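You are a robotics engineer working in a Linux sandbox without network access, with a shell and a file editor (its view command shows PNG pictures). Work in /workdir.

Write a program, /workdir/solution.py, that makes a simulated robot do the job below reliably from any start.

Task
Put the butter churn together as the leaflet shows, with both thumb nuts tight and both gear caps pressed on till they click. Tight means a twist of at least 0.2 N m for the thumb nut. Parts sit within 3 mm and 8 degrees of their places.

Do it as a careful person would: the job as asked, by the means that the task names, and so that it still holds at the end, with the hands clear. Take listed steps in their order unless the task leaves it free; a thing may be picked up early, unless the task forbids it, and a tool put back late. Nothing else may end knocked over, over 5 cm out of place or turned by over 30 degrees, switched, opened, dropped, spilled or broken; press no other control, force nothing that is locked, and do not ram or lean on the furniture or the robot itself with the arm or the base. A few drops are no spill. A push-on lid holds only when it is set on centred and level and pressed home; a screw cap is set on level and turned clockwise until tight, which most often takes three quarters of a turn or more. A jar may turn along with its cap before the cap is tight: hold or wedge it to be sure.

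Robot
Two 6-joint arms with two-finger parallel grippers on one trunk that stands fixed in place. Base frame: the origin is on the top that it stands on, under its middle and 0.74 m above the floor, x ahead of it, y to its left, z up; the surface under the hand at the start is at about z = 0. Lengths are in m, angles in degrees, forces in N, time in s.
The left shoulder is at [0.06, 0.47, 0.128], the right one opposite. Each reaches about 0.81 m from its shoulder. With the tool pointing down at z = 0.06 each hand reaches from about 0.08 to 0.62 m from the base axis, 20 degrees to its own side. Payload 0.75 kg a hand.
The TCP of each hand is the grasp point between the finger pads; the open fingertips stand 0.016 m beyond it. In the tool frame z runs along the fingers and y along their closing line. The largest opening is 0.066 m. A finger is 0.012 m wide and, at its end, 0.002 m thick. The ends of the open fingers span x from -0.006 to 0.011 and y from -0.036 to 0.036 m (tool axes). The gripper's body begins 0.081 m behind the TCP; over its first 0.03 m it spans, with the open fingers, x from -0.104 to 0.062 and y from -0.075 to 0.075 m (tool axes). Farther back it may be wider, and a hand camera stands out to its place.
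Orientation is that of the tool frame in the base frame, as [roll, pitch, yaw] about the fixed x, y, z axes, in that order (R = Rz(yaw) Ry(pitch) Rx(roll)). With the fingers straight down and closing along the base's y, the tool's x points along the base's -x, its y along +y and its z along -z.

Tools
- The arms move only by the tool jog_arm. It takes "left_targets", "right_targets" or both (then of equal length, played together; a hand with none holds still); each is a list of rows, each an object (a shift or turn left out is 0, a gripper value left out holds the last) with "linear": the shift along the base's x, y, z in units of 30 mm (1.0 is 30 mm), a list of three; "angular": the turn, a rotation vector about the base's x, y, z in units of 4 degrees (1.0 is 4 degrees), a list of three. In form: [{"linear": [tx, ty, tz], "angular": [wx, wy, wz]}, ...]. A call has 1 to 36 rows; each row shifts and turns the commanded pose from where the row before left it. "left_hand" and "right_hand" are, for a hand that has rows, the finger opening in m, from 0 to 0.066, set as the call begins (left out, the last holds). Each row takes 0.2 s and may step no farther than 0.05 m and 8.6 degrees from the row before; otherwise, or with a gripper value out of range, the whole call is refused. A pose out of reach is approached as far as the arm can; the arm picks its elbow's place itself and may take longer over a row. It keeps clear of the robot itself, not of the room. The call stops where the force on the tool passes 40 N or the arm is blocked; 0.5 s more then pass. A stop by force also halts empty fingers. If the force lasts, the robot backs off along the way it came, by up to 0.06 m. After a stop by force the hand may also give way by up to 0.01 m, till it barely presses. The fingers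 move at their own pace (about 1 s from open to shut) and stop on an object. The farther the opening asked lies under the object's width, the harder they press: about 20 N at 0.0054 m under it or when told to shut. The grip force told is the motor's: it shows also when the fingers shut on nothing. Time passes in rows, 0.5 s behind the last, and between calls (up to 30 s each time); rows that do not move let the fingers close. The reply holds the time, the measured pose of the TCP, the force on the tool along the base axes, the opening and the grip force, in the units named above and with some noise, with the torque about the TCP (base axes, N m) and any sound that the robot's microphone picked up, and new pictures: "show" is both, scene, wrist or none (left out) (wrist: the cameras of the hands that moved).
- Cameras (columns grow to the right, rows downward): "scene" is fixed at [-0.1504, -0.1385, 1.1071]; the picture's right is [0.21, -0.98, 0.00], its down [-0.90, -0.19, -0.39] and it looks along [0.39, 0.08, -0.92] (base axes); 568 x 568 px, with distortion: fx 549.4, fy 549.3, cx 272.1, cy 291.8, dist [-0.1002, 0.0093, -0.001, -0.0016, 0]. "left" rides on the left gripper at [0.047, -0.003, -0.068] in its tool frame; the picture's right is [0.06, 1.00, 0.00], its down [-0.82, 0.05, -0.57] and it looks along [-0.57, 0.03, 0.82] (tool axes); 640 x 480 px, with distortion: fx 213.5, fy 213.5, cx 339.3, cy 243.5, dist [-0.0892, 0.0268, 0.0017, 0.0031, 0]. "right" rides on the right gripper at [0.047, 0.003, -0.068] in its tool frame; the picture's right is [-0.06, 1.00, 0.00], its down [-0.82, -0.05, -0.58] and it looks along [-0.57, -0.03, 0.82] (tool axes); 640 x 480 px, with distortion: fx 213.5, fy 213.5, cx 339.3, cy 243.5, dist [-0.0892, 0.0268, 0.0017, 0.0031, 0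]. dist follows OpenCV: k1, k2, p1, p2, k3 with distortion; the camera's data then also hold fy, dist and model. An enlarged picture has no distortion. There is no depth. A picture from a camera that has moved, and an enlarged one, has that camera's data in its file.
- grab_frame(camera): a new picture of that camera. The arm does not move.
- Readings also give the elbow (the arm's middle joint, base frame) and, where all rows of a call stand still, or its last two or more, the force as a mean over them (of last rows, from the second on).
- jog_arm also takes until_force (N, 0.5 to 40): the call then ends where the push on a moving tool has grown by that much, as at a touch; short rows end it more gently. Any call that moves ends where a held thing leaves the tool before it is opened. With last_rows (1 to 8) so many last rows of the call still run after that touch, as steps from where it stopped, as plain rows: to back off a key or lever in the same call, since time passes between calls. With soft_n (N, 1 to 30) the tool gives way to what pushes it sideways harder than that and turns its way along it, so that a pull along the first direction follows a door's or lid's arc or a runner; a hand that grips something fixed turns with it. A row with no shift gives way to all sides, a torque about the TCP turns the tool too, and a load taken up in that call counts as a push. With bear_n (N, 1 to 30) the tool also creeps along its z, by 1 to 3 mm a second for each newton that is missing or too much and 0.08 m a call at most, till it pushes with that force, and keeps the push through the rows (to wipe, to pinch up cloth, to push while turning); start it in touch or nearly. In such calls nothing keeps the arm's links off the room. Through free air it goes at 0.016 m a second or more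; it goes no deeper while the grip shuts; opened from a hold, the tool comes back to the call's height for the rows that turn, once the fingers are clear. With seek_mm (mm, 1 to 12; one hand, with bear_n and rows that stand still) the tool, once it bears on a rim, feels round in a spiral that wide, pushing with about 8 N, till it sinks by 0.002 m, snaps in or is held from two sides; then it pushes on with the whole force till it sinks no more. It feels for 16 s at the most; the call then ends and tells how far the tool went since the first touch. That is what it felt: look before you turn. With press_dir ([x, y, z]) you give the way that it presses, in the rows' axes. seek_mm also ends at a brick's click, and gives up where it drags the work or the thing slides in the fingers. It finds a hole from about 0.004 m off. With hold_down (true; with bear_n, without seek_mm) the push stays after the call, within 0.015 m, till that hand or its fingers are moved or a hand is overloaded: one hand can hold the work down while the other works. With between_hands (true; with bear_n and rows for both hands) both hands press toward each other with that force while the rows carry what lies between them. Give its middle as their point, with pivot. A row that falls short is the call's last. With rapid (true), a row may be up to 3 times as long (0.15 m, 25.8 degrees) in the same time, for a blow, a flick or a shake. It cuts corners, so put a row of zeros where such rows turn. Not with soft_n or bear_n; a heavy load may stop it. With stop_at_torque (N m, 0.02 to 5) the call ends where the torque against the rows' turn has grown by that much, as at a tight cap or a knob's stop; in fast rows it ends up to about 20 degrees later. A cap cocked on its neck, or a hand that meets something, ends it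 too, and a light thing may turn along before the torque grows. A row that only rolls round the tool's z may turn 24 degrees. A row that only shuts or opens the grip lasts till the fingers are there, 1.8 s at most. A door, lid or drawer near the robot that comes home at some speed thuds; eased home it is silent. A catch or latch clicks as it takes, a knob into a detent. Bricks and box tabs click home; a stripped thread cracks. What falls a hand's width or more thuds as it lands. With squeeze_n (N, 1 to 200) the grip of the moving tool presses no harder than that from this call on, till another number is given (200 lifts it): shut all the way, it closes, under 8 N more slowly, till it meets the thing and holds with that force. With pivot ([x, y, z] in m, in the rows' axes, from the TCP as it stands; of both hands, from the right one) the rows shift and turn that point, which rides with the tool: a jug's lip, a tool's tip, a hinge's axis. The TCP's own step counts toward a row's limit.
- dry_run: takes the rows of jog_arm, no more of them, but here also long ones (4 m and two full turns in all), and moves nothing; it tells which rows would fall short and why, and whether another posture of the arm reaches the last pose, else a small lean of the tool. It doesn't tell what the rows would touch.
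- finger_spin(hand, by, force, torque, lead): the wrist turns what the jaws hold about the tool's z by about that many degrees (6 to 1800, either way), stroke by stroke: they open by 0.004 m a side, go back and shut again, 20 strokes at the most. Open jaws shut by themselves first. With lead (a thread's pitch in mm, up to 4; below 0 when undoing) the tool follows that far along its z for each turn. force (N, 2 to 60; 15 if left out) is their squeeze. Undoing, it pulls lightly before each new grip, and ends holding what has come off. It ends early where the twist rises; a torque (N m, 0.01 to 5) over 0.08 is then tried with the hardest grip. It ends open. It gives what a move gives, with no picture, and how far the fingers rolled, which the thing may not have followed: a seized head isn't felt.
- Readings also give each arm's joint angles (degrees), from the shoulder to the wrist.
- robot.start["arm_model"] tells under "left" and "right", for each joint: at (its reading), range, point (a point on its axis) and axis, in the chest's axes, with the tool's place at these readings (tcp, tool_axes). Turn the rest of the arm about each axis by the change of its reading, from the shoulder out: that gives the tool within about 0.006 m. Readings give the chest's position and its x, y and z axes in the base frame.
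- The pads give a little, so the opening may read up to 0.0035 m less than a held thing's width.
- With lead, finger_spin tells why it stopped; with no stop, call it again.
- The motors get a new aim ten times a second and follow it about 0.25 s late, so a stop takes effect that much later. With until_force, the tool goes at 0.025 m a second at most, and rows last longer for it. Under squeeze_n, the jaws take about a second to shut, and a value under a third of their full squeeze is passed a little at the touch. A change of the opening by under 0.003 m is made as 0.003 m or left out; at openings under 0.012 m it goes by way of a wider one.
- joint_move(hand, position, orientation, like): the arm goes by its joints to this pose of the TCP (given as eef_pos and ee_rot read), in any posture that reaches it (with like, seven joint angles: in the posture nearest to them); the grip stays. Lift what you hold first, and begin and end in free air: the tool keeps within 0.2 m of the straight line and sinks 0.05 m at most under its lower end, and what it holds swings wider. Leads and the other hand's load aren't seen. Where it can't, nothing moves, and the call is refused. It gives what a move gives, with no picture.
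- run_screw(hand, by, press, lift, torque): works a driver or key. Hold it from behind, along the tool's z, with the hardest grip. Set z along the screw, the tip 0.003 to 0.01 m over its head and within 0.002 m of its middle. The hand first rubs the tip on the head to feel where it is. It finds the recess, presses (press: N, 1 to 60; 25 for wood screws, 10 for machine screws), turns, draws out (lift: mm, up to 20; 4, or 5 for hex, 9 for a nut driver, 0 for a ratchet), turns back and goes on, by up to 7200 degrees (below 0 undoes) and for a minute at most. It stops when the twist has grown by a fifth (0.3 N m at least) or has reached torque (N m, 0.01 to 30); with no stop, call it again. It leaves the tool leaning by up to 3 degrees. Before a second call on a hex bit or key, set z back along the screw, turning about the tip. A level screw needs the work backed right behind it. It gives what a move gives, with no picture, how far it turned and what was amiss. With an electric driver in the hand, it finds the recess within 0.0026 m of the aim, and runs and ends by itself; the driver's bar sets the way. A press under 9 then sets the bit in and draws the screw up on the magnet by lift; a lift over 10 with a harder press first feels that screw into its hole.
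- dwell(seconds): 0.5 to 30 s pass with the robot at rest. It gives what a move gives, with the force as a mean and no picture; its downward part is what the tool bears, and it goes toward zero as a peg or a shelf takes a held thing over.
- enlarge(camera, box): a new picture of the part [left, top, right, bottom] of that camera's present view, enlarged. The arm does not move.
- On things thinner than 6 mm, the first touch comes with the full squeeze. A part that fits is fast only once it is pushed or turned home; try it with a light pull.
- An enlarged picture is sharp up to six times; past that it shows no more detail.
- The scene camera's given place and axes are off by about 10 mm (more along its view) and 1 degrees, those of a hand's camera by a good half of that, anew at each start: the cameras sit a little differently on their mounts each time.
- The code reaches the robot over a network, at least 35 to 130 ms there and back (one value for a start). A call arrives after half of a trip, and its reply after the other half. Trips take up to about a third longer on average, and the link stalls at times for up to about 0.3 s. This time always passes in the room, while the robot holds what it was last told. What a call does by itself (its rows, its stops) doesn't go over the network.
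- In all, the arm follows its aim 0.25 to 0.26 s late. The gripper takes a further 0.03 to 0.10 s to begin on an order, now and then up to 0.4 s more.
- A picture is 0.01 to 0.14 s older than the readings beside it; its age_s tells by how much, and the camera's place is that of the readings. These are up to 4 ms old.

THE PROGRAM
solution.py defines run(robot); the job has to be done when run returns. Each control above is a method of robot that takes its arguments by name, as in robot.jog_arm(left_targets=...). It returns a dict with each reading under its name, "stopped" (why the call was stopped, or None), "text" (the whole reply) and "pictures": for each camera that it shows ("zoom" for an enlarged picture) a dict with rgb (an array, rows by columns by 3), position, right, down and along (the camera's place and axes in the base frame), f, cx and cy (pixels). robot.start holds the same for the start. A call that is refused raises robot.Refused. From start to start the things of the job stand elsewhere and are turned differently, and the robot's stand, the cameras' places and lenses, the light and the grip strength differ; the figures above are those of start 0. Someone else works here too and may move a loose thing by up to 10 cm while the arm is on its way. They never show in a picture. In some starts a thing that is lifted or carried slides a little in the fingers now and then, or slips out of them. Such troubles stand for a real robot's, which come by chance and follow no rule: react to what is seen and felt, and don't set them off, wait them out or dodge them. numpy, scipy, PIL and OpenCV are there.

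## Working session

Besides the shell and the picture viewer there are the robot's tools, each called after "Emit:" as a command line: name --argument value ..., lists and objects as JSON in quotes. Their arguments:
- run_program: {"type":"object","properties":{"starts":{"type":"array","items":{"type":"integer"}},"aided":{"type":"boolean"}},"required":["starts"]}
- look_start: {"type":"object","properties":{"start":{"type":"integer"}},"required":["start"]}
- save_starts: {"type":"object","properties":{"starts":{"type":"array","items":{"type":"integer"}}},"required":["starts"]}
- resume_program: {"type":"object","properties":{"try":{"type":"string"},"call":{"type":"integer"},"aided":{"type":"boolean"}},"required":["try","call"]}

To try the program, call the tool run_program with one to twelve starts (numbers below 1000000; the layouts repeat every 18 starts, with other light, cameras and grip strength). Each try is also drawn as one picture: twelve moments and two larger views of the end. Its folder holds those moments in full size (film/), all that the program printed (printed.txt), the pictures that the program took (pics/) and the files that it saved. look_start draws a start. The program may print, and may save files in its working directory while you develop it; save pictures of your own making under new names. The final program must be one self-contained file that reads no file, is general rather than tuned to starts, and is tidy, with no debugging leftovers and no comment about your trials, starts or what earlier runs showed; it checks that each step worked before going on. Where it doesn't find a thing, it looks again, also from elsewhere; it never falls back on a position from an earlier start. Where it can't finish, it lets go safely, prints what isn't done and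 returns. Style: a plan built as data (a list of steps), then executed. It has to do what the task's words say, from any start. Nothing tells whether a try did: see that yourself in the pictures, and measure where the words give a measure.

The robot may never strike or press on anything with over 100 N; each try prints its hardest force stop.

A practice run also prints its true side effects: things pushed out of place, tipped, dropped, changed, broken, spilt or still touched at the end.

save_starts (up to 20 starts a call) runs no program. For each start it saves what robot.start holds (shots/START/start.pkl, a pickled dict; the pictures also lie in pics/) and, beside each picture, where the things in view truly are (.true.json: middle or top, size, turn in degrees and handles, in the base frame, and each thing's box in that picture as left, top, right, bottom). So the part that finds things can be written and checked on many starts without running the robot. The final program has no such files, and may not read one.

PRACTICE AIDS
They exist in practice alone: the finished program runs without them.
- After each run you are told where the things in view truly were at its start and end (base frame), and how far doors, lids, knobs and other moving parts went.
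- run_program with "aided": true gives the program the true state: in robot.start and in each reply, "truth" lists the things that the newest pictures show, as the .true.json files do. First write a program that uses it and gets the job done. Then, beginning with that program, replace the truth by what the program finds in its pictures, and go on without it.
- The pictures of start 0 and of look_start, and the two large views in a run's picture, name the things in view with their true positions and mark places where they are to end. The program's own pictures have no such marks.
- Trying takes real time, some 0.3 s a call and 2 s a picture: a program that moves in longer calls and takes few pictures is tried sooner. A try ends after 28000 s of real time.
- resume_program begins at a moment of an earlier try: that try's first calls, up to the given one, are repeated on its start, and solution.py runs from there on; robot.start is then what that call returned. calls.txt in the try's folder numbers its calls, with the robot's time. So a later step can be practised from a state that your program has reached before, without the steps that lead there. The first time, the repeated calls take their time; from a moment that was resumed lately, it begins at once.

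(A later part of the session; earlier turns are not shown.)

```bash
cd /workdir; cat src/80_hands.py src/85_steps.py src/90_job.py
```

```text
# ---------------------------------------------------------------- taking and setting down

class Descent:
    """Lowers a tool on the plumb line through its goal. The arm is soft, so it has met something
    when it falls behind its command and reads more than the force of its own friction."""

    def __init__(self, arm, goal):
        self.arm, self.goal = arm, goal
        self.behind = self.friction = 0.0

    @property
    def height(self):
        return self.arm.tool[2, 3] - self.goal[2, 3]

    @property
    def astray(self):
        return np.linalg.norm(self.arm.tool[:2, 3] - self.goal[:2, 3])

    @property
    def push(self):
        return self.arm.force[2] - self.friction

    def step(self, down, steering):
        before, miss = self.height, change(self.arm.tool, self.goal)
        self.arm.nudge(np.r_[steering * miss[:2], -down], 0.5 * miss[3:] * (steering > 0))
        self.behind = max(0.0, self.behind + down - (before - self.height))
        if before - self.height > 0.7 * down > 1:
            self.friction = np.clip(self.arm.force[2], 0, 6)

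    def approach(self, height, within):
        """Comes down through free air to that height, and at most `within` mm off the line."""
        for retreat in (10, 10, 0):
            for _ in range(16):
                room = self.height - height
                if room < 1.5 and self.astray < within or room < -1:
                    break
                self.step(np.clip(room / (1.5 if self.astray < within else 3), 0, 10), 0.6)
            self.behind = 0.0
            if self.astray < within or not retreat:
                return self.arm.relax()
            self.arm.nudge(retreat * Z)

    def sink(self, height, stride=3.0, patience=8.0):
        """Goes on down to that height; False if something stops the tool first."""
        while self.height > height + 0.4:
            if self.push > patience or self.behind > (patience if self.push > 2 else 12):
                return False
            self.step(np.clip(self.height - height + 0.5, 1.5, stride), 0.5 * (self.push < 2.5))
            self.behind *= 0.9
        return True

    def wiggle(self, point, degrees):
        """Turns to and fro about the plumb line through that point, and keeps the push meanwhile."""
        arm, before = self.arm, self.height
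        arm.follow([arm.told(pose(point) @ turn(Z, degrees * np.sin(phase)) @ pose(-point) @ arm.tool)
                    for phase in np.linspace(0, 2 * np.pi, 21)[1:]])
        self.behind = max(0.0, self.behind - (before - self.height))

    def ease(self, extra=0.0):
        self.arm.nudge((self.behind + extra) * Z)
        self.behind = 0.0


def headroom(thing):
    """How far above its grip the tool has to be for the fingertips to clear the part."""
    return apply(thing.place, thing.kind.hull.corners)[:, 2].max() + 8 - apply(thing.place, thing.kind.grip)[2]


def overlooking(point):
    return [upright(point, azimuth, lean) for azimuth in range(-180, 180, 20) for lean in (0, 20, 40)]


def look_at(scene, thing, way):
    """Looks closely at a loose part, if there is a way to take it then from above that grip."""
    if way.arm:
        arm, hover = way.arm, shift(z=headroom(thing) + 20) @ thing.place @ inverse(way.grip)
    else:
        arm, hover = Planner(scene, thing).best_pose(overlooking(thing.middle + (thing.kind.size + 45) * Z), 0, 66)
    scene.travel(arm, hover, 66)
    measure_loose(scene, arm, thing, hover)


def lift_clear(scene, arm):
    """Lifts the held part straight up, off any guide that it may be on."""
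    thing = arm.load
    corners, obstacles = apply(arm.tool @ thing.grip, thing.kind.hull.corners), scene.obstacles()
    below = np.linalg.norm(obstacles[:, :2] - corners[:, :2].mean(0), axis=1) < thing.kind.radius
    rise = np.max(obstacles[below, 2], initial=0) + 15 - corners[:, 2].min()
    arm.go(shift(z=np.clip(rise, 20, 140)) @ arm.tool, 8)


def take(scene, thing, way):
    """Pinches the part and lifts it."""
    arm, tool, rise = way.arm, thing.place @ inverse(way.grip), headroom(thing)
    scene.misses.append((thing.kind, arm, tool))
    scene.travel(arm, shift(z=rise + 16) @ tool, way.jaws)
    thing.seen_by = None
    descent = Descent(arm, tool)
    descent.approach(rise, 1.5)
    if not descent.sink(-0.2, 6) and descent.height > 2.5:
        raise Setback(f"the fingers met something beside the {thing.kind.name}")
    descent.ease()
    thing.origin, thing.grip, arm.load = thing.place, inverse(arm.tool) @ thing.place, thing
    arm.grip(0)
    measure_load(arm)
    lift_clear(scene, arm)


def let_go(arm, height):
    """Opens the fingers a little and draws them straight up to that height."""
    width = arm.load.kind.width if arm.load else arm.opening
    arm.unload()
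    arm.grip(width + 8)
    arm.go(shift(z=max(height - arm.tool[2, 3], 10)) @ arm.tool, 12)


def set_down(scene, arm, end, within=np.inf):
    """Sets the held part down and lets go; False if it is stopped more than `within` mm too high."""
    scene.travel(arm, shift(z=42) @ end @ inverse(arm.load.grip))
    for offset in ((0, 0), *polar(2, np.arange(4) * 90)):
        measure_load(arm)
        descent = Descent(arm, shift(*offset) @ end @ inverse(arm.load.grip))
        descent.approach(24, 1.2)
        descent.sink(6, 4)
        descent.sink(-8, patience=5)
        if descent.height < within:
            descent.ease()
            let_go(arm, arm.tool[2, 3] + 35)
            return True
        descent.ease(16)
    return False


def put_aside(scene, arm, seat):
    """Puts the held part back where it stood or, if it did not stand or has slid, on a bare spot."""
    lift_clear(scene, arm)
    thing, place = arm.load, seat.place(scene)
    planner, home = Planner(scene, thing), thing.origin
    stood = angle_between(home[:3, 2], Z) < 8 and home[2, 3] < PLATE_TOP + 5
    if not (stood and planner.best_end(arm, thing.grip, [(0, home, 30)])[0] < np.inf and set_down(scene, arm, home, 9)):
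        options = (planner.best_end(arm, thing.grip, planner.ends_on(spot, place, thing.grip)) for spot in planner.spots(place))
        set_down(scene, arm, next((end for cost, end in options if cost < np.inf and arm.reaches(end @ inverse(thing.grip))), home))


def fetch(scene, seat):
    """Takes a part for that seat in a grip that suits it, setting it down on the way where that
    helps. Gives the arm that holds it."""
    place = seat.place(scene)
    thing = min(scene.loose(seat.kind), key=lambda thing: gap(thing.place, place) + 1000 * thing.tries)
    thing.tries += 1
    for _ in range(10):
        way = Planner(scene, thing).plan(seat)
        if thing.seen_by is None or way.arm not in (thing.seen_by, None):
            look_at(scene, thing, way)
        elif way.arm:
            take(scene, thing, way)
            if way.direct:
                return way.arm
            set_down(scene, way.arm, way.end)
            scene.misses.pop()
        else:
            break
    thing.seen_by = None
    raise Setback(f"no hand can bring the {thing.kind.name} to its place")


# ---------------------------------------------------------------- putting a part on

@dataclass(eq=False)
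class Seat:
    """The place of a part, `at` a point of its host. The part meets its guide `entry` mm above that
    and may be let go up to `drop` mm above it, to slide home by its weight. Till it is fastened it
    may stand `proud` by so many mm."""

    kind: Kind
    host: Kind
    at: tuple
    entry: float
    drop: float = 0
    proud: float = 3.5

    def place(self, scene):
        """The seat, on the plumb line through the guide's mouth."""
        host = scene.fitted(self.host)[0].place
        spin = heading(host) + (meshing(scene) if self.kind is WHEEL else 0)
        return pose(apply(host, self.at + self.entry * Z) - self.entry * Z) @ turn(Z, spin)

    def ends(self, place):
        return [(drop / 8, shift(z=drop) @ place @ turn(Z, spin), self.entry + 10 - drop)
                for spin in range(0, 360, self.kind.period or 15) for drop in {0, self.drop / 2, self.drop}]


def meshing(scene):
    """By how many degrees the crank wheel has to be turned on the lid to mesh with the small gear."""
    gear, lid = (heading(scene.fitted(kind)[0].place) for kind in (GEAR, LID))
    return -wrapped(gear - lid, GEAR.ripple) * WHEEL.ripple / GEAR.ripple


def churn_top(scene):
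    return max(apply(part.place, part.kind.height * Z)[2] for part in scene.fitted())


def bring(scene, arm, seat):
    """Brings the held part above its guide and measures both. Gives the part's turn on its seat,
    and the height above the seat at which it may be let go."""
    thing, place = arm.load, seat.place(scene)
    cost, end = Planner(scene, thing).best_end(arm, thing.grip, seat.ends(place))
    if cost == np.inf:
        raise Setback(f"the {thing.kind.name} sits askew in the fingers")
    within = inverse(place) @ end
    spin, drop = pose(axes=within), within[2, 3]
    stand, host = scene.fitted(STAND)[0], scene.fitted(seat.host)[0]

    def hover_at(height):
        tool = seat.place(scene) @ spin @ inverse(thing.grip)
        tool = arm.raised(tool, tool[2, 3] + height)
        scene.travel(arm, tool)
        return tool

    if place[2, 3] + seat.entry < JAR_TOP:
        hover = hover_at(STUD_TOP + 10 - place[2, 3])
        measure_churn(scene, stereo(scene, arm, hover, churn_shape(scene), stand.place, [stand.middle], 100), 2, 15)
    hover = hover_at(seat.entry + 28)
    measure_load(arm)
    mouths = apply(seat.place(scene), [(*hole, seat.entry - 5) for hole in thing.kind.holes])
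    views = stereo(scene, arm, hover, churn_shape(scene), stand.place, mouths, 32)
    measure_churn(scene, views, 0.3 * len(mouths) ** 2, 8)
    if host is not stand:
        prior = firmness(0.4, 0.3, 1, 5) if host.kind is SHAFT else firmness(0.6, 0.3, 0.2, 0.3)
        host.place = measure_fitted(scene, views, host, [host.place], prior, 2).place
    hover_at(seat.entry + 28)
    return spin, drop


def lower(scene, arm, seat):
    """Lowers the held part on its guide. Where it catches, it is wiggled, or lifted a little and
    tried again a shade to the side."""
    kind = seat.kind
    spin, drop = bring(scene, arm, seat)
    place, height = seat.place(scene) @ spin, seat.entry + 4
    offsets = (0, 0), (0, 0), *polar(1.1, np.array([0, 120, 240])), *polar(1.8, np.array([60, 180, 300]))
    for offset, phase in zip(offsets, (0, 1.5, -1.5, 3, -3, 4.5, -4.5, 0)):
        if not measure_load(arm):
            raise Setback(f"the {kind.name} cannot be made out in the fingers")
        descent = Descent(arm, shift(*offset) @ place @ turn(Z, phase * (kind is WHEEL)) @ inverse(arm.load.grip))
        if angle_between(arm.tool[:3, 2], descent.goal[:3, 2]) > 12:
            raise Setback(f"the {kind.name} has tipped in the fingers")
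        descent.approach(height, 0.7)
        descent.sink(max(height - 8, drop), 2)
        for degrees in (0, 7, 14) if kind.period == 90 else (0,):
            if degrees:
                descent.wiggle(place[:3, 3], degrees)
            if descent.sink(drop or -1.5, 3.5) or descent.height < drop + seat.proud:
                return descent.ease()
        height = descent.height + 3
        descent.ease(9)
    raise Setback(f"the {kind.name} does not go on")


def inspect(scene, arm, seat, thing):
    """Looks at the part and tells how high it stands above its seat; it counts as endlessly high
    if it is not on its guide."""
    kind, stand = thing.kind, scene.fitted(STAND)[0]

    def home():
        place = seat.place(scene)
        return place @ turn(Z, heading(inverse(place) @ thing.place))

    views = stereo(scene, arm, arm.raised(arm.tool, churn_top(scene) + 35), kind.shape, home(),
                   [apply(home(), kind.middle)], max(1.15 * kind.size + 10, 35))
    measure_churn(scene, [arm.picture(apply(stand.place, 100 * Z), 110)] + views, 2, 10, [(kind.shape, home())] * (not thing.fitted))
    heights = np.linspace(0, seat.entry, 2 + int(seat.entry / 8))
    guesses = [guess for height in heights for guess in spun(kind, shift(z=height) @ home())]
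    found = measure_fitted(scene, views, thing, guesses, firmness(1.5, 5, 2, 5), 0)
    thing.place, thing.seen_by = found.place, arm
    miss = difference(home(), found.place)
    if found.score < 0.3 or np.linalg.norm(miss[:2]) > 2.8 or thing.tilt > 6 or miss[2] < -3:
        return np.inf
    return miss[2]


def check(scene, seat, proud, arm=None):
    """Makes sure that the part is on its guide, and stands no higher than that above its seat."""
    thing = scene.seated[seat]
    if arm is None:
        point = np.r_[seat.place(scene)[:2, 3], churn_top(scene) + 45]
        arm, hover = Planner(scene, thing).best_pose(overlooking(point), 0, 66)
        scene.travel(arm, hover, 66)
    height = inspect(scene, arm, seat, thing)
    if height > seat.proud:
        thing.fitted, thing.seen_by = False, None
        del scene.seated[seat]
        raise Setback(f"the {thing.kind.name} is not on its seat")
    thing.place, thing.fitted = pose(thing.place[:3, 3]) @ turn(Z, heading(thing.place)), True
    if height > proud:
        raise Setback(f"the {thing.kind.name} is not yet down")


def put_on(scene, seat):
    """Takes a part, puts it on its guide and sees that it has gone down."""
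    if seat in scene.seated:
        return check(scene, seat, seat.proud)
    if not scene.loose(seat.kind):
        raise Lost(f"no {seat.kind.name} is to be seen")
    arm = fetch(scene, seat)
    thing = arm.load
    try:
        lower(scene, arm, seat)
    except Lost:
        if arm.load or np.linalg.norm((thing.place - seat.place(scene))[:2, 3]) > 12:
            raise
    scene.seated[seat] = thing
    let_go(arm, max(churn_top(scene), apply(thing.place, seat.kind.height * Z)[2]) + 35)
    check(scene, seat, seat.proud, arm)
    scene.misses.clear()


# ---------------------------------------------------------------- fastening

def come_above(scene, seat, tools, jaws):
    """Brings the handiest arm above one of the tool poses, which are given from the part's origin.
    Gives the descent to that pose."""
    thing = scene.seated[seat]
    arm, tool = Planner(scene, thing).best_pose([pose(thing.place[:3, 3]) @ tool for tool in tools], 30, jaws)
    tool = pose(-thing.place[:3, 3]) @ tool
    if thing.seen_by is not arm:
        scene.travel(arm, pose(thing.place[:3, 3] + 30 * Z) @ tool, 50)
        check(scene, seat, seat.proud, arm)
    scene.travel(arm, pose(thing.place[:3, 3] + 25 * Z) @ tool, jaws)
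    thing.seen_by = None
    return Descent(arm, pose(thing.place[:3, 3]) @ tool)


NUT_PINCH, WRIST_END = 19.5 * Z, 166
FIRST_TWIST, PROOF_TWISTS = 0.15, (0.28, 0.28, 0.27, 0.26, 0.25, 0.24, 0.23, 0.22, 0.21, 0.21)


def pinch_nut(scene, arm, nut):
    """Winds the open hand back, centres it on the nut by sight and shuts it."""
    arm.grip(NUT.width + 12)
    arm.roll(-WRIST_END - arm.spin, 22)
    view = arm.picture(nut.middle, 30)
    found = best_fit([view], NUT.shape, spun(NUT, nut.place), firmness(3, 1.5, 0.5, 8), 10)
    if found.score < 0.4:
        raise Setback("the thumb nut is not to be seen between the fingers")
    move_churn(scene, shift(*(found.place - nut.place)[:2, 3]) @ scene.fitted(STAND)[0].place)
    nut.place = pose(found.place[:3, 3]) @ turn(Z, heading(found.place))
    arm.settle(upright(nut.place[:3, 3] + NUT_PINCH, heading(arm.tool @ turn(Y, 180))) @ shift(x=-0.5), 1.2)
    arm.grip(0)
    if abs(arm.opening - NUT.width) > 5:
        raise Setback("the fingers did not shut on the thumb nut")


def tighten(scene, seat):
    """Runs the nut down in long strokes. Once it resists, it gets short slow ones, till it has twice
    taken more than the twist that makes it tight; less is asked each time that the fingers slip.
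    The wrist springs back after a stop, so the last stroke is made without one."""
    descent = come_above(scene, seat, [upright(NUT_PINCH, azimuth) for azimuth in range(-180, 180, 30)], NUT.width + 12)
    arm, nut = descent.arm, scene.seated[seat]
    descent.approach(12, 1.5)
    descent.sink(1, 6)
    asked, proofs, resists = list(PROOF_TWISTS), 0, False
    for stroke in range(30):
        if proofs == 2 or not asked:
            break
        pinch_nut(scene, arm, nut)
        if resists:
            resists = arm.roll(16, 2, stop_at_torque=asked.pop(0))
            proofs += resists
        else:
            resists = arm.roll(WRIST_END - arm.spin, 10, 1.5 if stroke else 5, stop_at_torque=FIRST_TWIST)
    arm.roll(min(24, WRIST_END - arm.spin), 2)
    let_go(arm, churn_top(scene) + 35)
    check(scene, seat, 2.5, arm)
    if not proofs:
        raise Setback("the thumb nut does not get tight")


def press(scene, seat):
    """Presses on the cap with the shut fingertips, harder each time, till it clicks."""
    tools = [upright(CAP.height * Z, azimuth, lean) @ pose(-FINGERTIP) for azimuth in range(-180, 180, 15) for lean in (0, 10, 20)]
    descent = come_above(scene, seat, tools, 0)
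    arm, clicks = descent.arm, descent.arm.clicks
    descent.approach(4, 0.8)
    descent.sink(-seat.proud, patience=6)
    for force in (12, 20, 30):
        if arm.clicks == clicks:
            arm.hold(15, bear_n=force, press_dir=[0, 0, -1])
    arm.back_off()
    let_go(arm, churn_top(scene) + 35)
    arm.grip(40)
    check(scene, seat, 2.8 if arm.clicks > clicks else 1.5, arm)


# ---------------------------------------------------------------- the job

@dataclass(eq=False)
class Step:
    words: str
    action: object
    seat: Seat


LEFT_POST, RIGHT_POST = (Seat(NUT, STAND, (x, 0, LID_LEVEL + LID_THICKNESS - 0.8), 18.5, proud=9) for x in (-POST_SPAN, POST_SPAN))
SHAFT_PIN = Seat(CAP, SHAFT, (0, 0, 122), 8, proud=7)
AXLE_PIN = Seat(CAP, LID, (*AXLE, 28), 8, proud=7)

PLAN = [
    Step("stand the shaft in the jar's bearing", put_on, Seat(SHAFT, STAND, (0, 0, BEARING_TOP - 20), 20)),
    Step("slide a paddle onto the shaft", put_on, Seat(PADDLE, SHAFT, (0, 0, 24), 106, drop=28)),
    Step("slide the spacer onto the shaft", put_on, Seat(SPACER, SHAFT, (0, 0, 46), 84, drop=24)),
    Step("slide the other paddle onto the shaft", put_on, Seat(PADDLE, SHAFT, (0, 0, 60), 70, drop=12)),
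    Step("set the lid onto the posts", put_on, Seat(LID, STAND, (0, 0, LID_LEVEL), 24.5)),
    Step("set a thumb nut onto the left post", put_on, LEFT_POST),
    Step("tighten the left thumb nut", tighten, LEFT_POST),
    Step("set the other thumb nut onto the right post", put_on, RIGHT_POST),
    Step("tighten the right thumb nut", tighten, RIGHT_POST),
    Step("slide the bushing into the lid", put_on, Seat(BUSHING, SHAFT, (0, 0, 92.2), 37.8)),
    Step("set the small gear onto the shaft", put_on, Seat(GEAR, SHAFT, (0, 0, 108.6), 21.4)),
    Step("set the crank wheel onto the lid's axle", put_on, Seat(WHEEL, LID, (*AXLE, BOSS_TOP), 22.8)),
    Step("set a gear cap onto the shaft", put_on, SHAFT_PIN),
    Step("press the shaft's cap home", press, SHAFT_PIN),
    Step("set the other gear cap onto the axle", put_on, AXLE_PIN),
    Step("press the axle's cap home", press, AXLE_PIN),
]
SETBACKS_FOR_A_STEP, SETBACKS_IN_ALL = 8, 24


def free_hands(scene, seat):
    """Sets down what a hand holds, and draws a hand that is at work up and away."""
    for arm in scene.arms:
        if arm.load:
            put_aside(scene, arm, seat)
        elif scene.travel_room(arm, arm.tool, scene.obstacles()) < 12:
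            let_go(arm, arm.tool[2, 3] + 40)


def open_steps(scene, done):
    """The steps still to do; a part that has come off has to be put on again."""
    return [step for step in PLAN if step not in done or step.seat not in scene.seated]


def run(robot):
    scene, done, setbacks, lost = Scene(robot), [], [], True
    while steps := open_steps(scene, done):
        step = steps[0]
        if setbacks.count(step) >= SETBACKS_FOR_A_STEP or len(setbacks) >= SETBACKS_IN_ALL:
            break
        try:
            free_hands(scene, step.seat)
            if lost:
                survey(scene, [seat.kind for seat in {later.seat for later in steps} - {*scene.seated}])
            lost = False
            step.action(scene, step.seat)
            done.append(step)
            print(f"done: {step.words}")
        except (Setback, robot.Refused) as trouble:
            print(f"setback ({step.words}): {trouble}")
            setbacks.append(step)
            lost = lost or isinstance(trouble, Lost)
    finish(scene, steps)


def finish(scene, steps):
    """Empties and parks the hands, and tells what is not done."""
    for _ in range(3):
        with suppress(Setback, scene.robot.Refused):
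            free_hands(scene, (steps or PLAN)[0].seat)
            for arm in scene.arms:
                scene.park(arm)
            break
    for step in steps:
        print(f"not done: {step.words}")
```

```bash
cd /workdir; cat dev/harness.py dev/watch.py dev/short.py dev/parts.py dev/full.py; cat tools/lg.sh tools/build.py tools/plans.py; ls tools runs
```

```text
import pickle, os, sys, time
np.set_printoptions(precision=2,suppress=True,linewidth=200)
START=int(os.getcwd().split('start')[-1].split('_')[0]) if 'start' in os.getcwd() else -1
DEG=np.array([1,1,1,57.3,57.3,57.3])
class Dev: calls=0; clock=0; n=0; truth={}; shots=[]; base=0
_log=open('log.txt','w',buffering=1) if START>=0 else sys.stdout
_print=print
def log(*a): _print(f'[{Dev.calls} {Dev.clock:.0f}s]',*a,file=_log)
class Proxy:
    def __init__(s,robot): s.r=robot; s.start=robot.start; s.Refused=robot.Refused; s.seen(robot.start)
    def seen(s,r):
        if 'clock' in r: Dev.clock=r['clock']
        if 'left_grip_force' in r: Dev.last=r
        if r.get('truth'): Dev.truth=r['truth']
    def __getattr__(s,name):
        def call(**k):
            Dev.calls+=1; r=getattr(s.r,name)(**k); s.seen(r)
            extra=[l for l in r['text'].split('\n') if not l.startswith(('clock','left_','right_','chest','truth')) and 'allow a turn' not in l and 'stops so far' not in l and l]
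            if 'torque grew' not in (r['stopped'] or '') and (r['stopped'] or (extra and name not in ('enlarge','grab_frame','dry_run'))): log('  >>',name,r['stopped'],' | '.join(extra)[:200])
            return r
        return call
def draw(view,items,screens=(),k=1):
    im=np.ascontiguousarray(view.rgb[...,::-1]).copy()
    for j,(shape,place) in enumerate(items):
        t=Trace(view,shape,place,screens,limit=400)
        for p,c in zip(t.pixels,t.contour): cv2.circle(im,tuple((p*16).astype(int).tolist()),14,[(0,255,0),(255,0,255),(255,255,0)][j%3] if c else (0,255,255),-1,cv2.LINE_AA,4)
    return im
def snap(tag,view,items=(),screens=()):
    if START<0: return
    os.makedirs('dbg',exist_ok=True); Dev.n+=1; im=draw(view,items,screens); name=f'{Dev.n:03d}_{Dev.calls}_{tag}'.replace(' ','-')
    cv2.putText(im,name,(3,18),0,0.6,(0,0,0),3); cv2.putText(im,name,(3,18),0,0.6,(255,255,255),1); cv2.imwrite(f'dbg/{name}.jpg',im)
    pic=dict(png=cv2.imencode('.png',view.rgb)[1],f=view.focal[0],fy=view.focal[1],cx=view.centre[0],cy=view.centre[1],dist=view.distortion)
    arm=getattr(view,'arm',None)
    pickle.dump(dict(tag=tag,pic=pic,frame=view.frame,tool=getattr(view,'tool',None),opening=arm.opening if arm else None,places=[p for _,p in items]),open(f'dbg/{name}.pkl','wb'))
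def scene_snap(robot,tag,point,radius=60):
    v=View(robot.start['pictures']['scene']) if 'scene' in robot.start.get('pictures',{}) else View(robot.grab_frame(camera='scene')['pictures']['scene'])
    c=v.project(point); h=max(radius*v.scale(point),45); c=np.clip(c,h,567-h)
    snap(tag,View(robot.enlarge(camera='scene',box=np.r_[c-h,c+h].astype(int).tolist())['pictures']['zoom']))
SEATS=[s.seat for s in PLAN]; FULL=list(PLAN)
KINDS={k.name:k for k in list(globals().values()) if isinstance(k,Kind)}
class Packer(pickle.Pickler):
    def persistent_id(s,o):
        if isinstance(o,Kind): return 'K'+o.name
        if isinstance(o,Proxy): return 'R'
        if isinstance(o,Seat): return 'S%d'%SEATS.index(o)
        if isinstance(o,type) and o.__name__ in globals() and globals()[o.__name__] is o and o.__module__==Thing.__module__: return 'C'+o.__name__
def checkpoint(scene,tag):
    Packer(open(f'state_{tag}.pkl','wb')).dump((scene,Dev.calls)); log('CHECKPOINT',tag,'call',Dev.calls)
def restore(robot,path):
    class U(pickle.Unpickler):
        def persistent_load(s,k): return robot if k=='R' else KINDS[k[1:]] if k[0]=='K' else SEATS[int(k[1:])] if k[0]=='S' else globals()[k[1:]]
    scene,Dev.calls=U(open(path,"rb")).load()
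    return scene
NAMES={'dasher shaft':SHAFT,'churn paddle':PADDLE,'paddle spacer':SPACER,'churn lid':LID,'thumb nut':NUT,'shaft bushing':BUSHING,'crank wheel':WHEEL,'small gear':GEAR,'gear cap':CAP}
def true_place(t): return shift(*(1e3*np.array(t['centre'][:2])),1e3*t['foot_top_z'][0])@turn(Z,t['yaw'])
def _wrap(name,after,before=None):
    f=globals()[name]
    def g(*a,**k):
        if before: before(*a,**k)
        t=time.process_time(); r=f(*a,**k); after(r,time.process_time()-t,*a,**k); return r
    globals()[name]=g
def _nm(shape): return next((k.name for k in KINDS.values() if k.shape is shape),'churn')
Dev.fits=[]
def _bf(r,t,views,shape,guesses,prior,reach,screens=(),reaches=None):
    Dev.fits.append((r,views,shape,screens,guesses[0]))
    who=sys._getframe(2).f_code.co_name
    if who in ('measure_churn','measure_fitted','pinch_nut','find_stand'):
        who=who.replace('measure_','')
        log(f'  fit {who} {_nm(shape)} s={r.score:.2f} n={r.count:.0f} d=',(difference(guesses[0],r.place)*DEG).round(1),'at',r.place[:3,3].round(1),f'yaw {heading(r.place):.0f} tilt {angle_between(r.place[:3,2],Z):.1f}')
        for v in views[:3]: snap(f'{who} {_nm(shape)}',v,[(shape,r.place)],screens)
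_wrap('best_fit',_bf)
def truth_of(kind,point):
    c=[t for t in Dev.truth or [] if NAMES.get(t['name']) is kind]
    if not c: return ''
    t=min(c,key=lambda t:np.linalg.norm(1e3*np.array(t['centre'])-point)); return f"TRUE {(1e3*np.array(t['centre'])).round()} foot {1e3*t['foot_top_z'][0]:.0f} yaw {t['yaw']:.0f} tilt {t['tilt']}"
def _guard(name,report):
    f=globals()[name]
    def g(*a,**k):
        Dev.fits=[]; t=time.process_time()
        try: return f(*a,**k)
        finally:
            if Dev.fits: report(time.process_time()-t,*a,**k)
    globals()[name]=g
def _best(kind,tag,t,more=''):
    own=[f for f in Dev.fits if f[2] is kind.shape]; r,views,shape,screens,_=max(own,key=lambda f:merit(f[0])); mid=apply(r.place,kind.middle)
    rest=' '.join(f'{_nm(f[2])[-4:]}:{f[0].score:.2f}' for f in Dev.fits)
    log(f'  {tag} {kind.name} s={r.score:.2f} n={r.count:.0f} d=',(difference(own[0][4],r.place)*DEG).round(1),'mid',mid.round(1),f'yaw {heading(r.place):.0f} tilt {angle_between(r.place[:3,2],Z):.0f}',more,truth_of(kind,mid),f'[{rest}] {t:.1f}s')
    for v in views: snap(f'{tag} {kind.name}',v,[(shape,r.place)],screens)
_guard('measure_loose',lambda t,scene,arm,thing,base:_best(thing.kind,'loose',t))
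_guard('measure_load',lambda t,arm:arm.load and _best(arm.load.kind,'load',t,f'open {arm.opening:.1f} grip {Dev.last[arm.name+"_grip_force"]}'))
def state(arm,goal): return 'off',(arm.tool[:3,3]-goal[:3,3]).round(1),'F',arm.force,'rot',(np.degrees(rotation_vector(arm.tool[:3,:3]@goal[:3,:3].T))).round(1),'open %.1f'%arm.opening
def way_text(w,thing):
    if w.arm is None: return 'none'
    t=thing.place@inverse(w.grip); e=w.end@inverse(w.grip)
    return f'{"" if w.direct else "FERRY "}{w.arm.name} cost {w.cost:.1f} jaws {w.jaws:.0f} pick az {heading(t@turn(Y,180)):.0f} slant {slant(t):.0f} slack {w.arm.slack(t):.0f} | end az {heading(e@turn(Y,180)):.0f} slant {slant(e):.0f} slack {w.arm.slack(e):.0f} at {w.end[:3,3].round()}'
def _meth(cls,name,after):
    f=getattr(cls,name)
    def g(s,*a,**k):
        n=Dev.calls; t=time.process_time(); r=f(s,*a,**k); Dev.dt=time.process_time()-t; after(s,r,Dev.calls-n,*a,**k); return r
    setattr(cls,name,g)
_meth(Planner,'plan',lambda s,r,n,seat: log('  WAY',s.kind.name,s.thing.middle.round(),way_text(r,s.thing),'%.1fs'%Dev.dt))
_meth(Descent,'approach',lambda s,r,n,h,w: log(f'  approach {h:.1f} in {n}:',*state(s.arm,s.goal)))
_meth(Descent,'sink',lambda s,r,n,h,*a,**k: log(f'  sink {h:.1f} {r} in {n}:',*state(s.arm,s.goal),'behind %.1f'%s.behind))
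_meth(Descent,'wiggle',lambda s,r,n,p,d: log(f'  WIGGLE {d}:',*state(s.arm,s.goal),'behind %.1f'%s.behind))
_meth(Descent,'step',lambda s,r,n,d,*a: getattr(Dev,'verbose',0) and log(f'     {d:.1f}',*state(s.arm,s.goal),'behind %.1f'%s.behind))
_meth(Arm,'settle',lambda s,r,n,goal,w: log(f'  settle in {n}:',*state(s,goal)))
_meth(Arm,'roll',lambda s,r,n,deg,*a,**k: deg>0 and log(f'  stroke {deg:.0f} asked {k.get("stop_at_torque")} stopped {r} spin {s.spin:.0f} F',s.force,'T',Dev.last[s.name+'_wrist_torque'],'open %.1f'%s.opening,Dev.last[s.name+"_grip_force"],truth_of(NUT,s.tool[:3,3])))
_meth(Arm,'hold',lambda s,r,n,rows,**k: 'bear_n' in k and log('  bear',k['bear_n'],s.tool[:3,3].round(1),'F',s.force))
_wrap('inspect',lambda r,t,scene,arm,seat,thing: log(f'  INSPECT {thing.kind.name} height {r:.1f} miss',(thing.place[:3,3]-seat.place(scene)[:3,3]).round(1),truth_of(thing.kind,thing.middle),truth_of(STAND,thing.middle)))
_wrap('locate_camera',lambda r,t,arm: log('  fingers',arm.name,round(arm.mount_score,2)))
_wrap('calibrate',lambda r,t,arms,views: log('  calib %.2f'%r[1],[a.offsets.round(1) for a in arms],'%.0fs'%t))
def _st(r,t,scene,views,wanted):
    log('  things',' | '.join(f'{th.kind.name[-5:]} {th.middle.round()}' for th in scene.things),'%.0fs'%t)
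    if START>=0:
        q=r[0][0].cues; c=r[0][0]; im=np.dstack([q['blue']+q['white'],q['green']+q['white']+q['brass']*.7,q['red']+q['white']+q['brass']])+q['wood'][...,None]*.5; im=np.clip(im*255,0,255).astype(np.uint8)
        for th in scene.things: cv2.circle(im,tuple(int(x) for x in ((th.middle[:2]-c.low)/c.pitch)[::-1]),int(th.kind.radius/2)+4,(0,255,255),1)
        cv2.imwrite(f'chart{scene.surveys}.png',im[::-1,::-1])
def _st0(scene,views,wanted):
    if START>=0: Packer(open(f'survey{scene.surveys}.pkl','wb')).dump((scene,[(copy_view(v)) for v in views],wanted))
def copy_view(v): return v
_wrap('study',_st,_st0)
def _action(i,step):
    f=step.action
    def g(scene,seat):
        log(f'STEP {i} {step.words}'); f(scene,seat)
        if START>=0: checkpoint(scene,str(i))
    step.action=g
for _i,_s in enumerate(PLAN): _action(_i,_s)
def print(*a):
    log('##',*a)
    if a[0].startswith('not done'): Dev.nd=getattr(Dev,'nd',0)+1
    if not a[0].startswith('done') and getattr(Dev,'nd',0)<2: _print(f'{Dev.clock:.0f}s',*a)
NAMES['churn stand']=STAND
SETBACKS_FOR_A_STEP, SETBACKS_IN_ALL = 3, 6

# shortened plans by start
def shorten(steps):
    PLAN[:]=[FULL[i] for i in steps]
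_survey=survey
def survey(scene,wanted):
    _survey(scene,[seat.kind for seat in set(SEATS)-set(scene.seated)])

A=[0,4,9,10,11,12,13,14,15]; B=[4,5,6,7,8]
shorten({12:A,0:[0,4,5,6]+A[2:],8:A,15:A,4:B,7:B,3:B,5:B,1:[0,1,2,4,9,10],2:[0,1,4,9,10,12,13],14:[0,4,9,10,11],16:[0,1,2,3,4]}[START])
_run=run
def run(robot):
    import traceback
    try: _run(Proxy(robot))
    except Exception as e: log(traceback.format_exc()); _print('CRASH',repr(e))
    _print('end',Dev.clock,'s',Dev.calls,'calls')
#!/bin/bash
# lg.sh RUN START from to [width]
awk -v a=$3 -v b=$4 '{n=substr($1,2)+0; if (n>=a && n<=b) print}' /workdir/runs/$1_start$2/log.txt | sed -E 's/  +/ /g; s/\[ /[/g; s/ \]/]/g; s/\[( ?[a-z]+:[0-9.]+ ?)+\] [0-9.]+s//' | grep -v CHECKP | cut -c1-${5:-190}
import sys,glob
parts=[open(f).read() for f in sorted(glob.glob('/workdir/src/*.py'))]
for f in sys.argv[1:]: parts.append('\n\n'+open(f).read())
open('/workdir/solution.py','w').write(''.join(parts))
compile(''.join(parts),'solution.py','exec'); print('built',sum(p.count('\n') for p in parts),'lines')
# offline: what the planner does in each layout (truth places, nominal arms)
exec(open('/workdir/tools/lib.py').read())
import time
exec(open('/workdir/dev/harness.py').read()); exec(open('/workdir/dev/watch.py').read()); print=_print
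class R:
    def dry_run(s,**k): return {'text':''}
def layout(s):
    r=R(); r.start=pickle.load(open(f'/workdir/shots/{s}/start.pkl','rb')); T=json.load(open(f'/workdir/shots/{s}/pics/000_scene.true.json')); T=T if isinstance(T,list) else T['things']
    scene=Scene(r); scene.boards={t['name']:true_place(t) for t in T if t['name'] in BOARDS}
    for t in T:
        if t['name']=='churn stand': scene.things.insert(0,Thing(STAND,true_place(t),fitted=True))
        elif t['name'] in NAMES: scene.things.append(Thing(NAMES[t['name']],true_place(t)))
        if t['name']=='churn leaflet': scene.clutter=placed(true_place(t)@turn(Z,90)@shift(-96),LEAFLET_BALLS)
    for t in scene.things:
        if t.kind not in (STAND,SHAFT): t.place[2,3]=scene.ground(t.place[None,:3,3])[0]
    return scene
def play(scene,seat,th):
    for _ in range(4):
        way=Planner(scene,th).plan(seat)
        if way.arm is None: break
        th.place=way.end
        if angle_between(th.place[:3,2],Z)<45: th.place=pose(np.r_[th.middle[:2],apply(th.place,th.kind.hull.corners)[:,2].min()])@turn(Z,heading(th.place))
        if way.direct: break
    p=seat.place(scene); th.place=pose(p[:3,3],way.end if way.arm else p); th.fitted=True; scene.seated[seat]=th
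if __name__=='__main__':
  for s in map(int,sys.argv[1:]):
    scene=layout(s); print('layout',s,scene.things[0].place[:2,3])
    for seat in dict.fromkeys(SEATS):
        if scene.loose(seat.kind): play(scene,seat,scene.loose(seat.kind)[0])
runs:
002_start0
003_start0
004_start0
004_start1
004_start2
005_start0
005_start3
006_start0
007_start2
008_start0
008_start12
008_start8
009_start0
009_start1
009_start10
009_start12
009_start14
009_start2
009_start3
009_start4
009_start7
010_start12
010_start5
011_start12
011_start5
012_start12
013_start12
014_start12
015_start12
016_start12
017_start12
018_start12
019_start0
019_start1
019_start12
019_start14
019_start2
019_start3
019_start4
019_start7
020_start0
020_start1
020_start12
020_start14
020_start2
020_start4
021_start12
021_start4
022_start0
022_start12
022_start4
023_start12
024_start0
024_start1
024_start12
024_start14
024_start15
024_start16
024_start2
024_start3
024_start4
024_start5
024_start7
024_start8
025_start0
025_start1
025_start12
025_start14
025_start15
025_start16
025_start2
025_start4
025_start7
025_start8

tools:
b1.py
build.py
bundle.py
det.py
ed.py
fake.py
lg.sh
lib.py
mock.py
models0.py
mont.py
plans.py
plot.py
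raw.py
replay.py
surv.py
```

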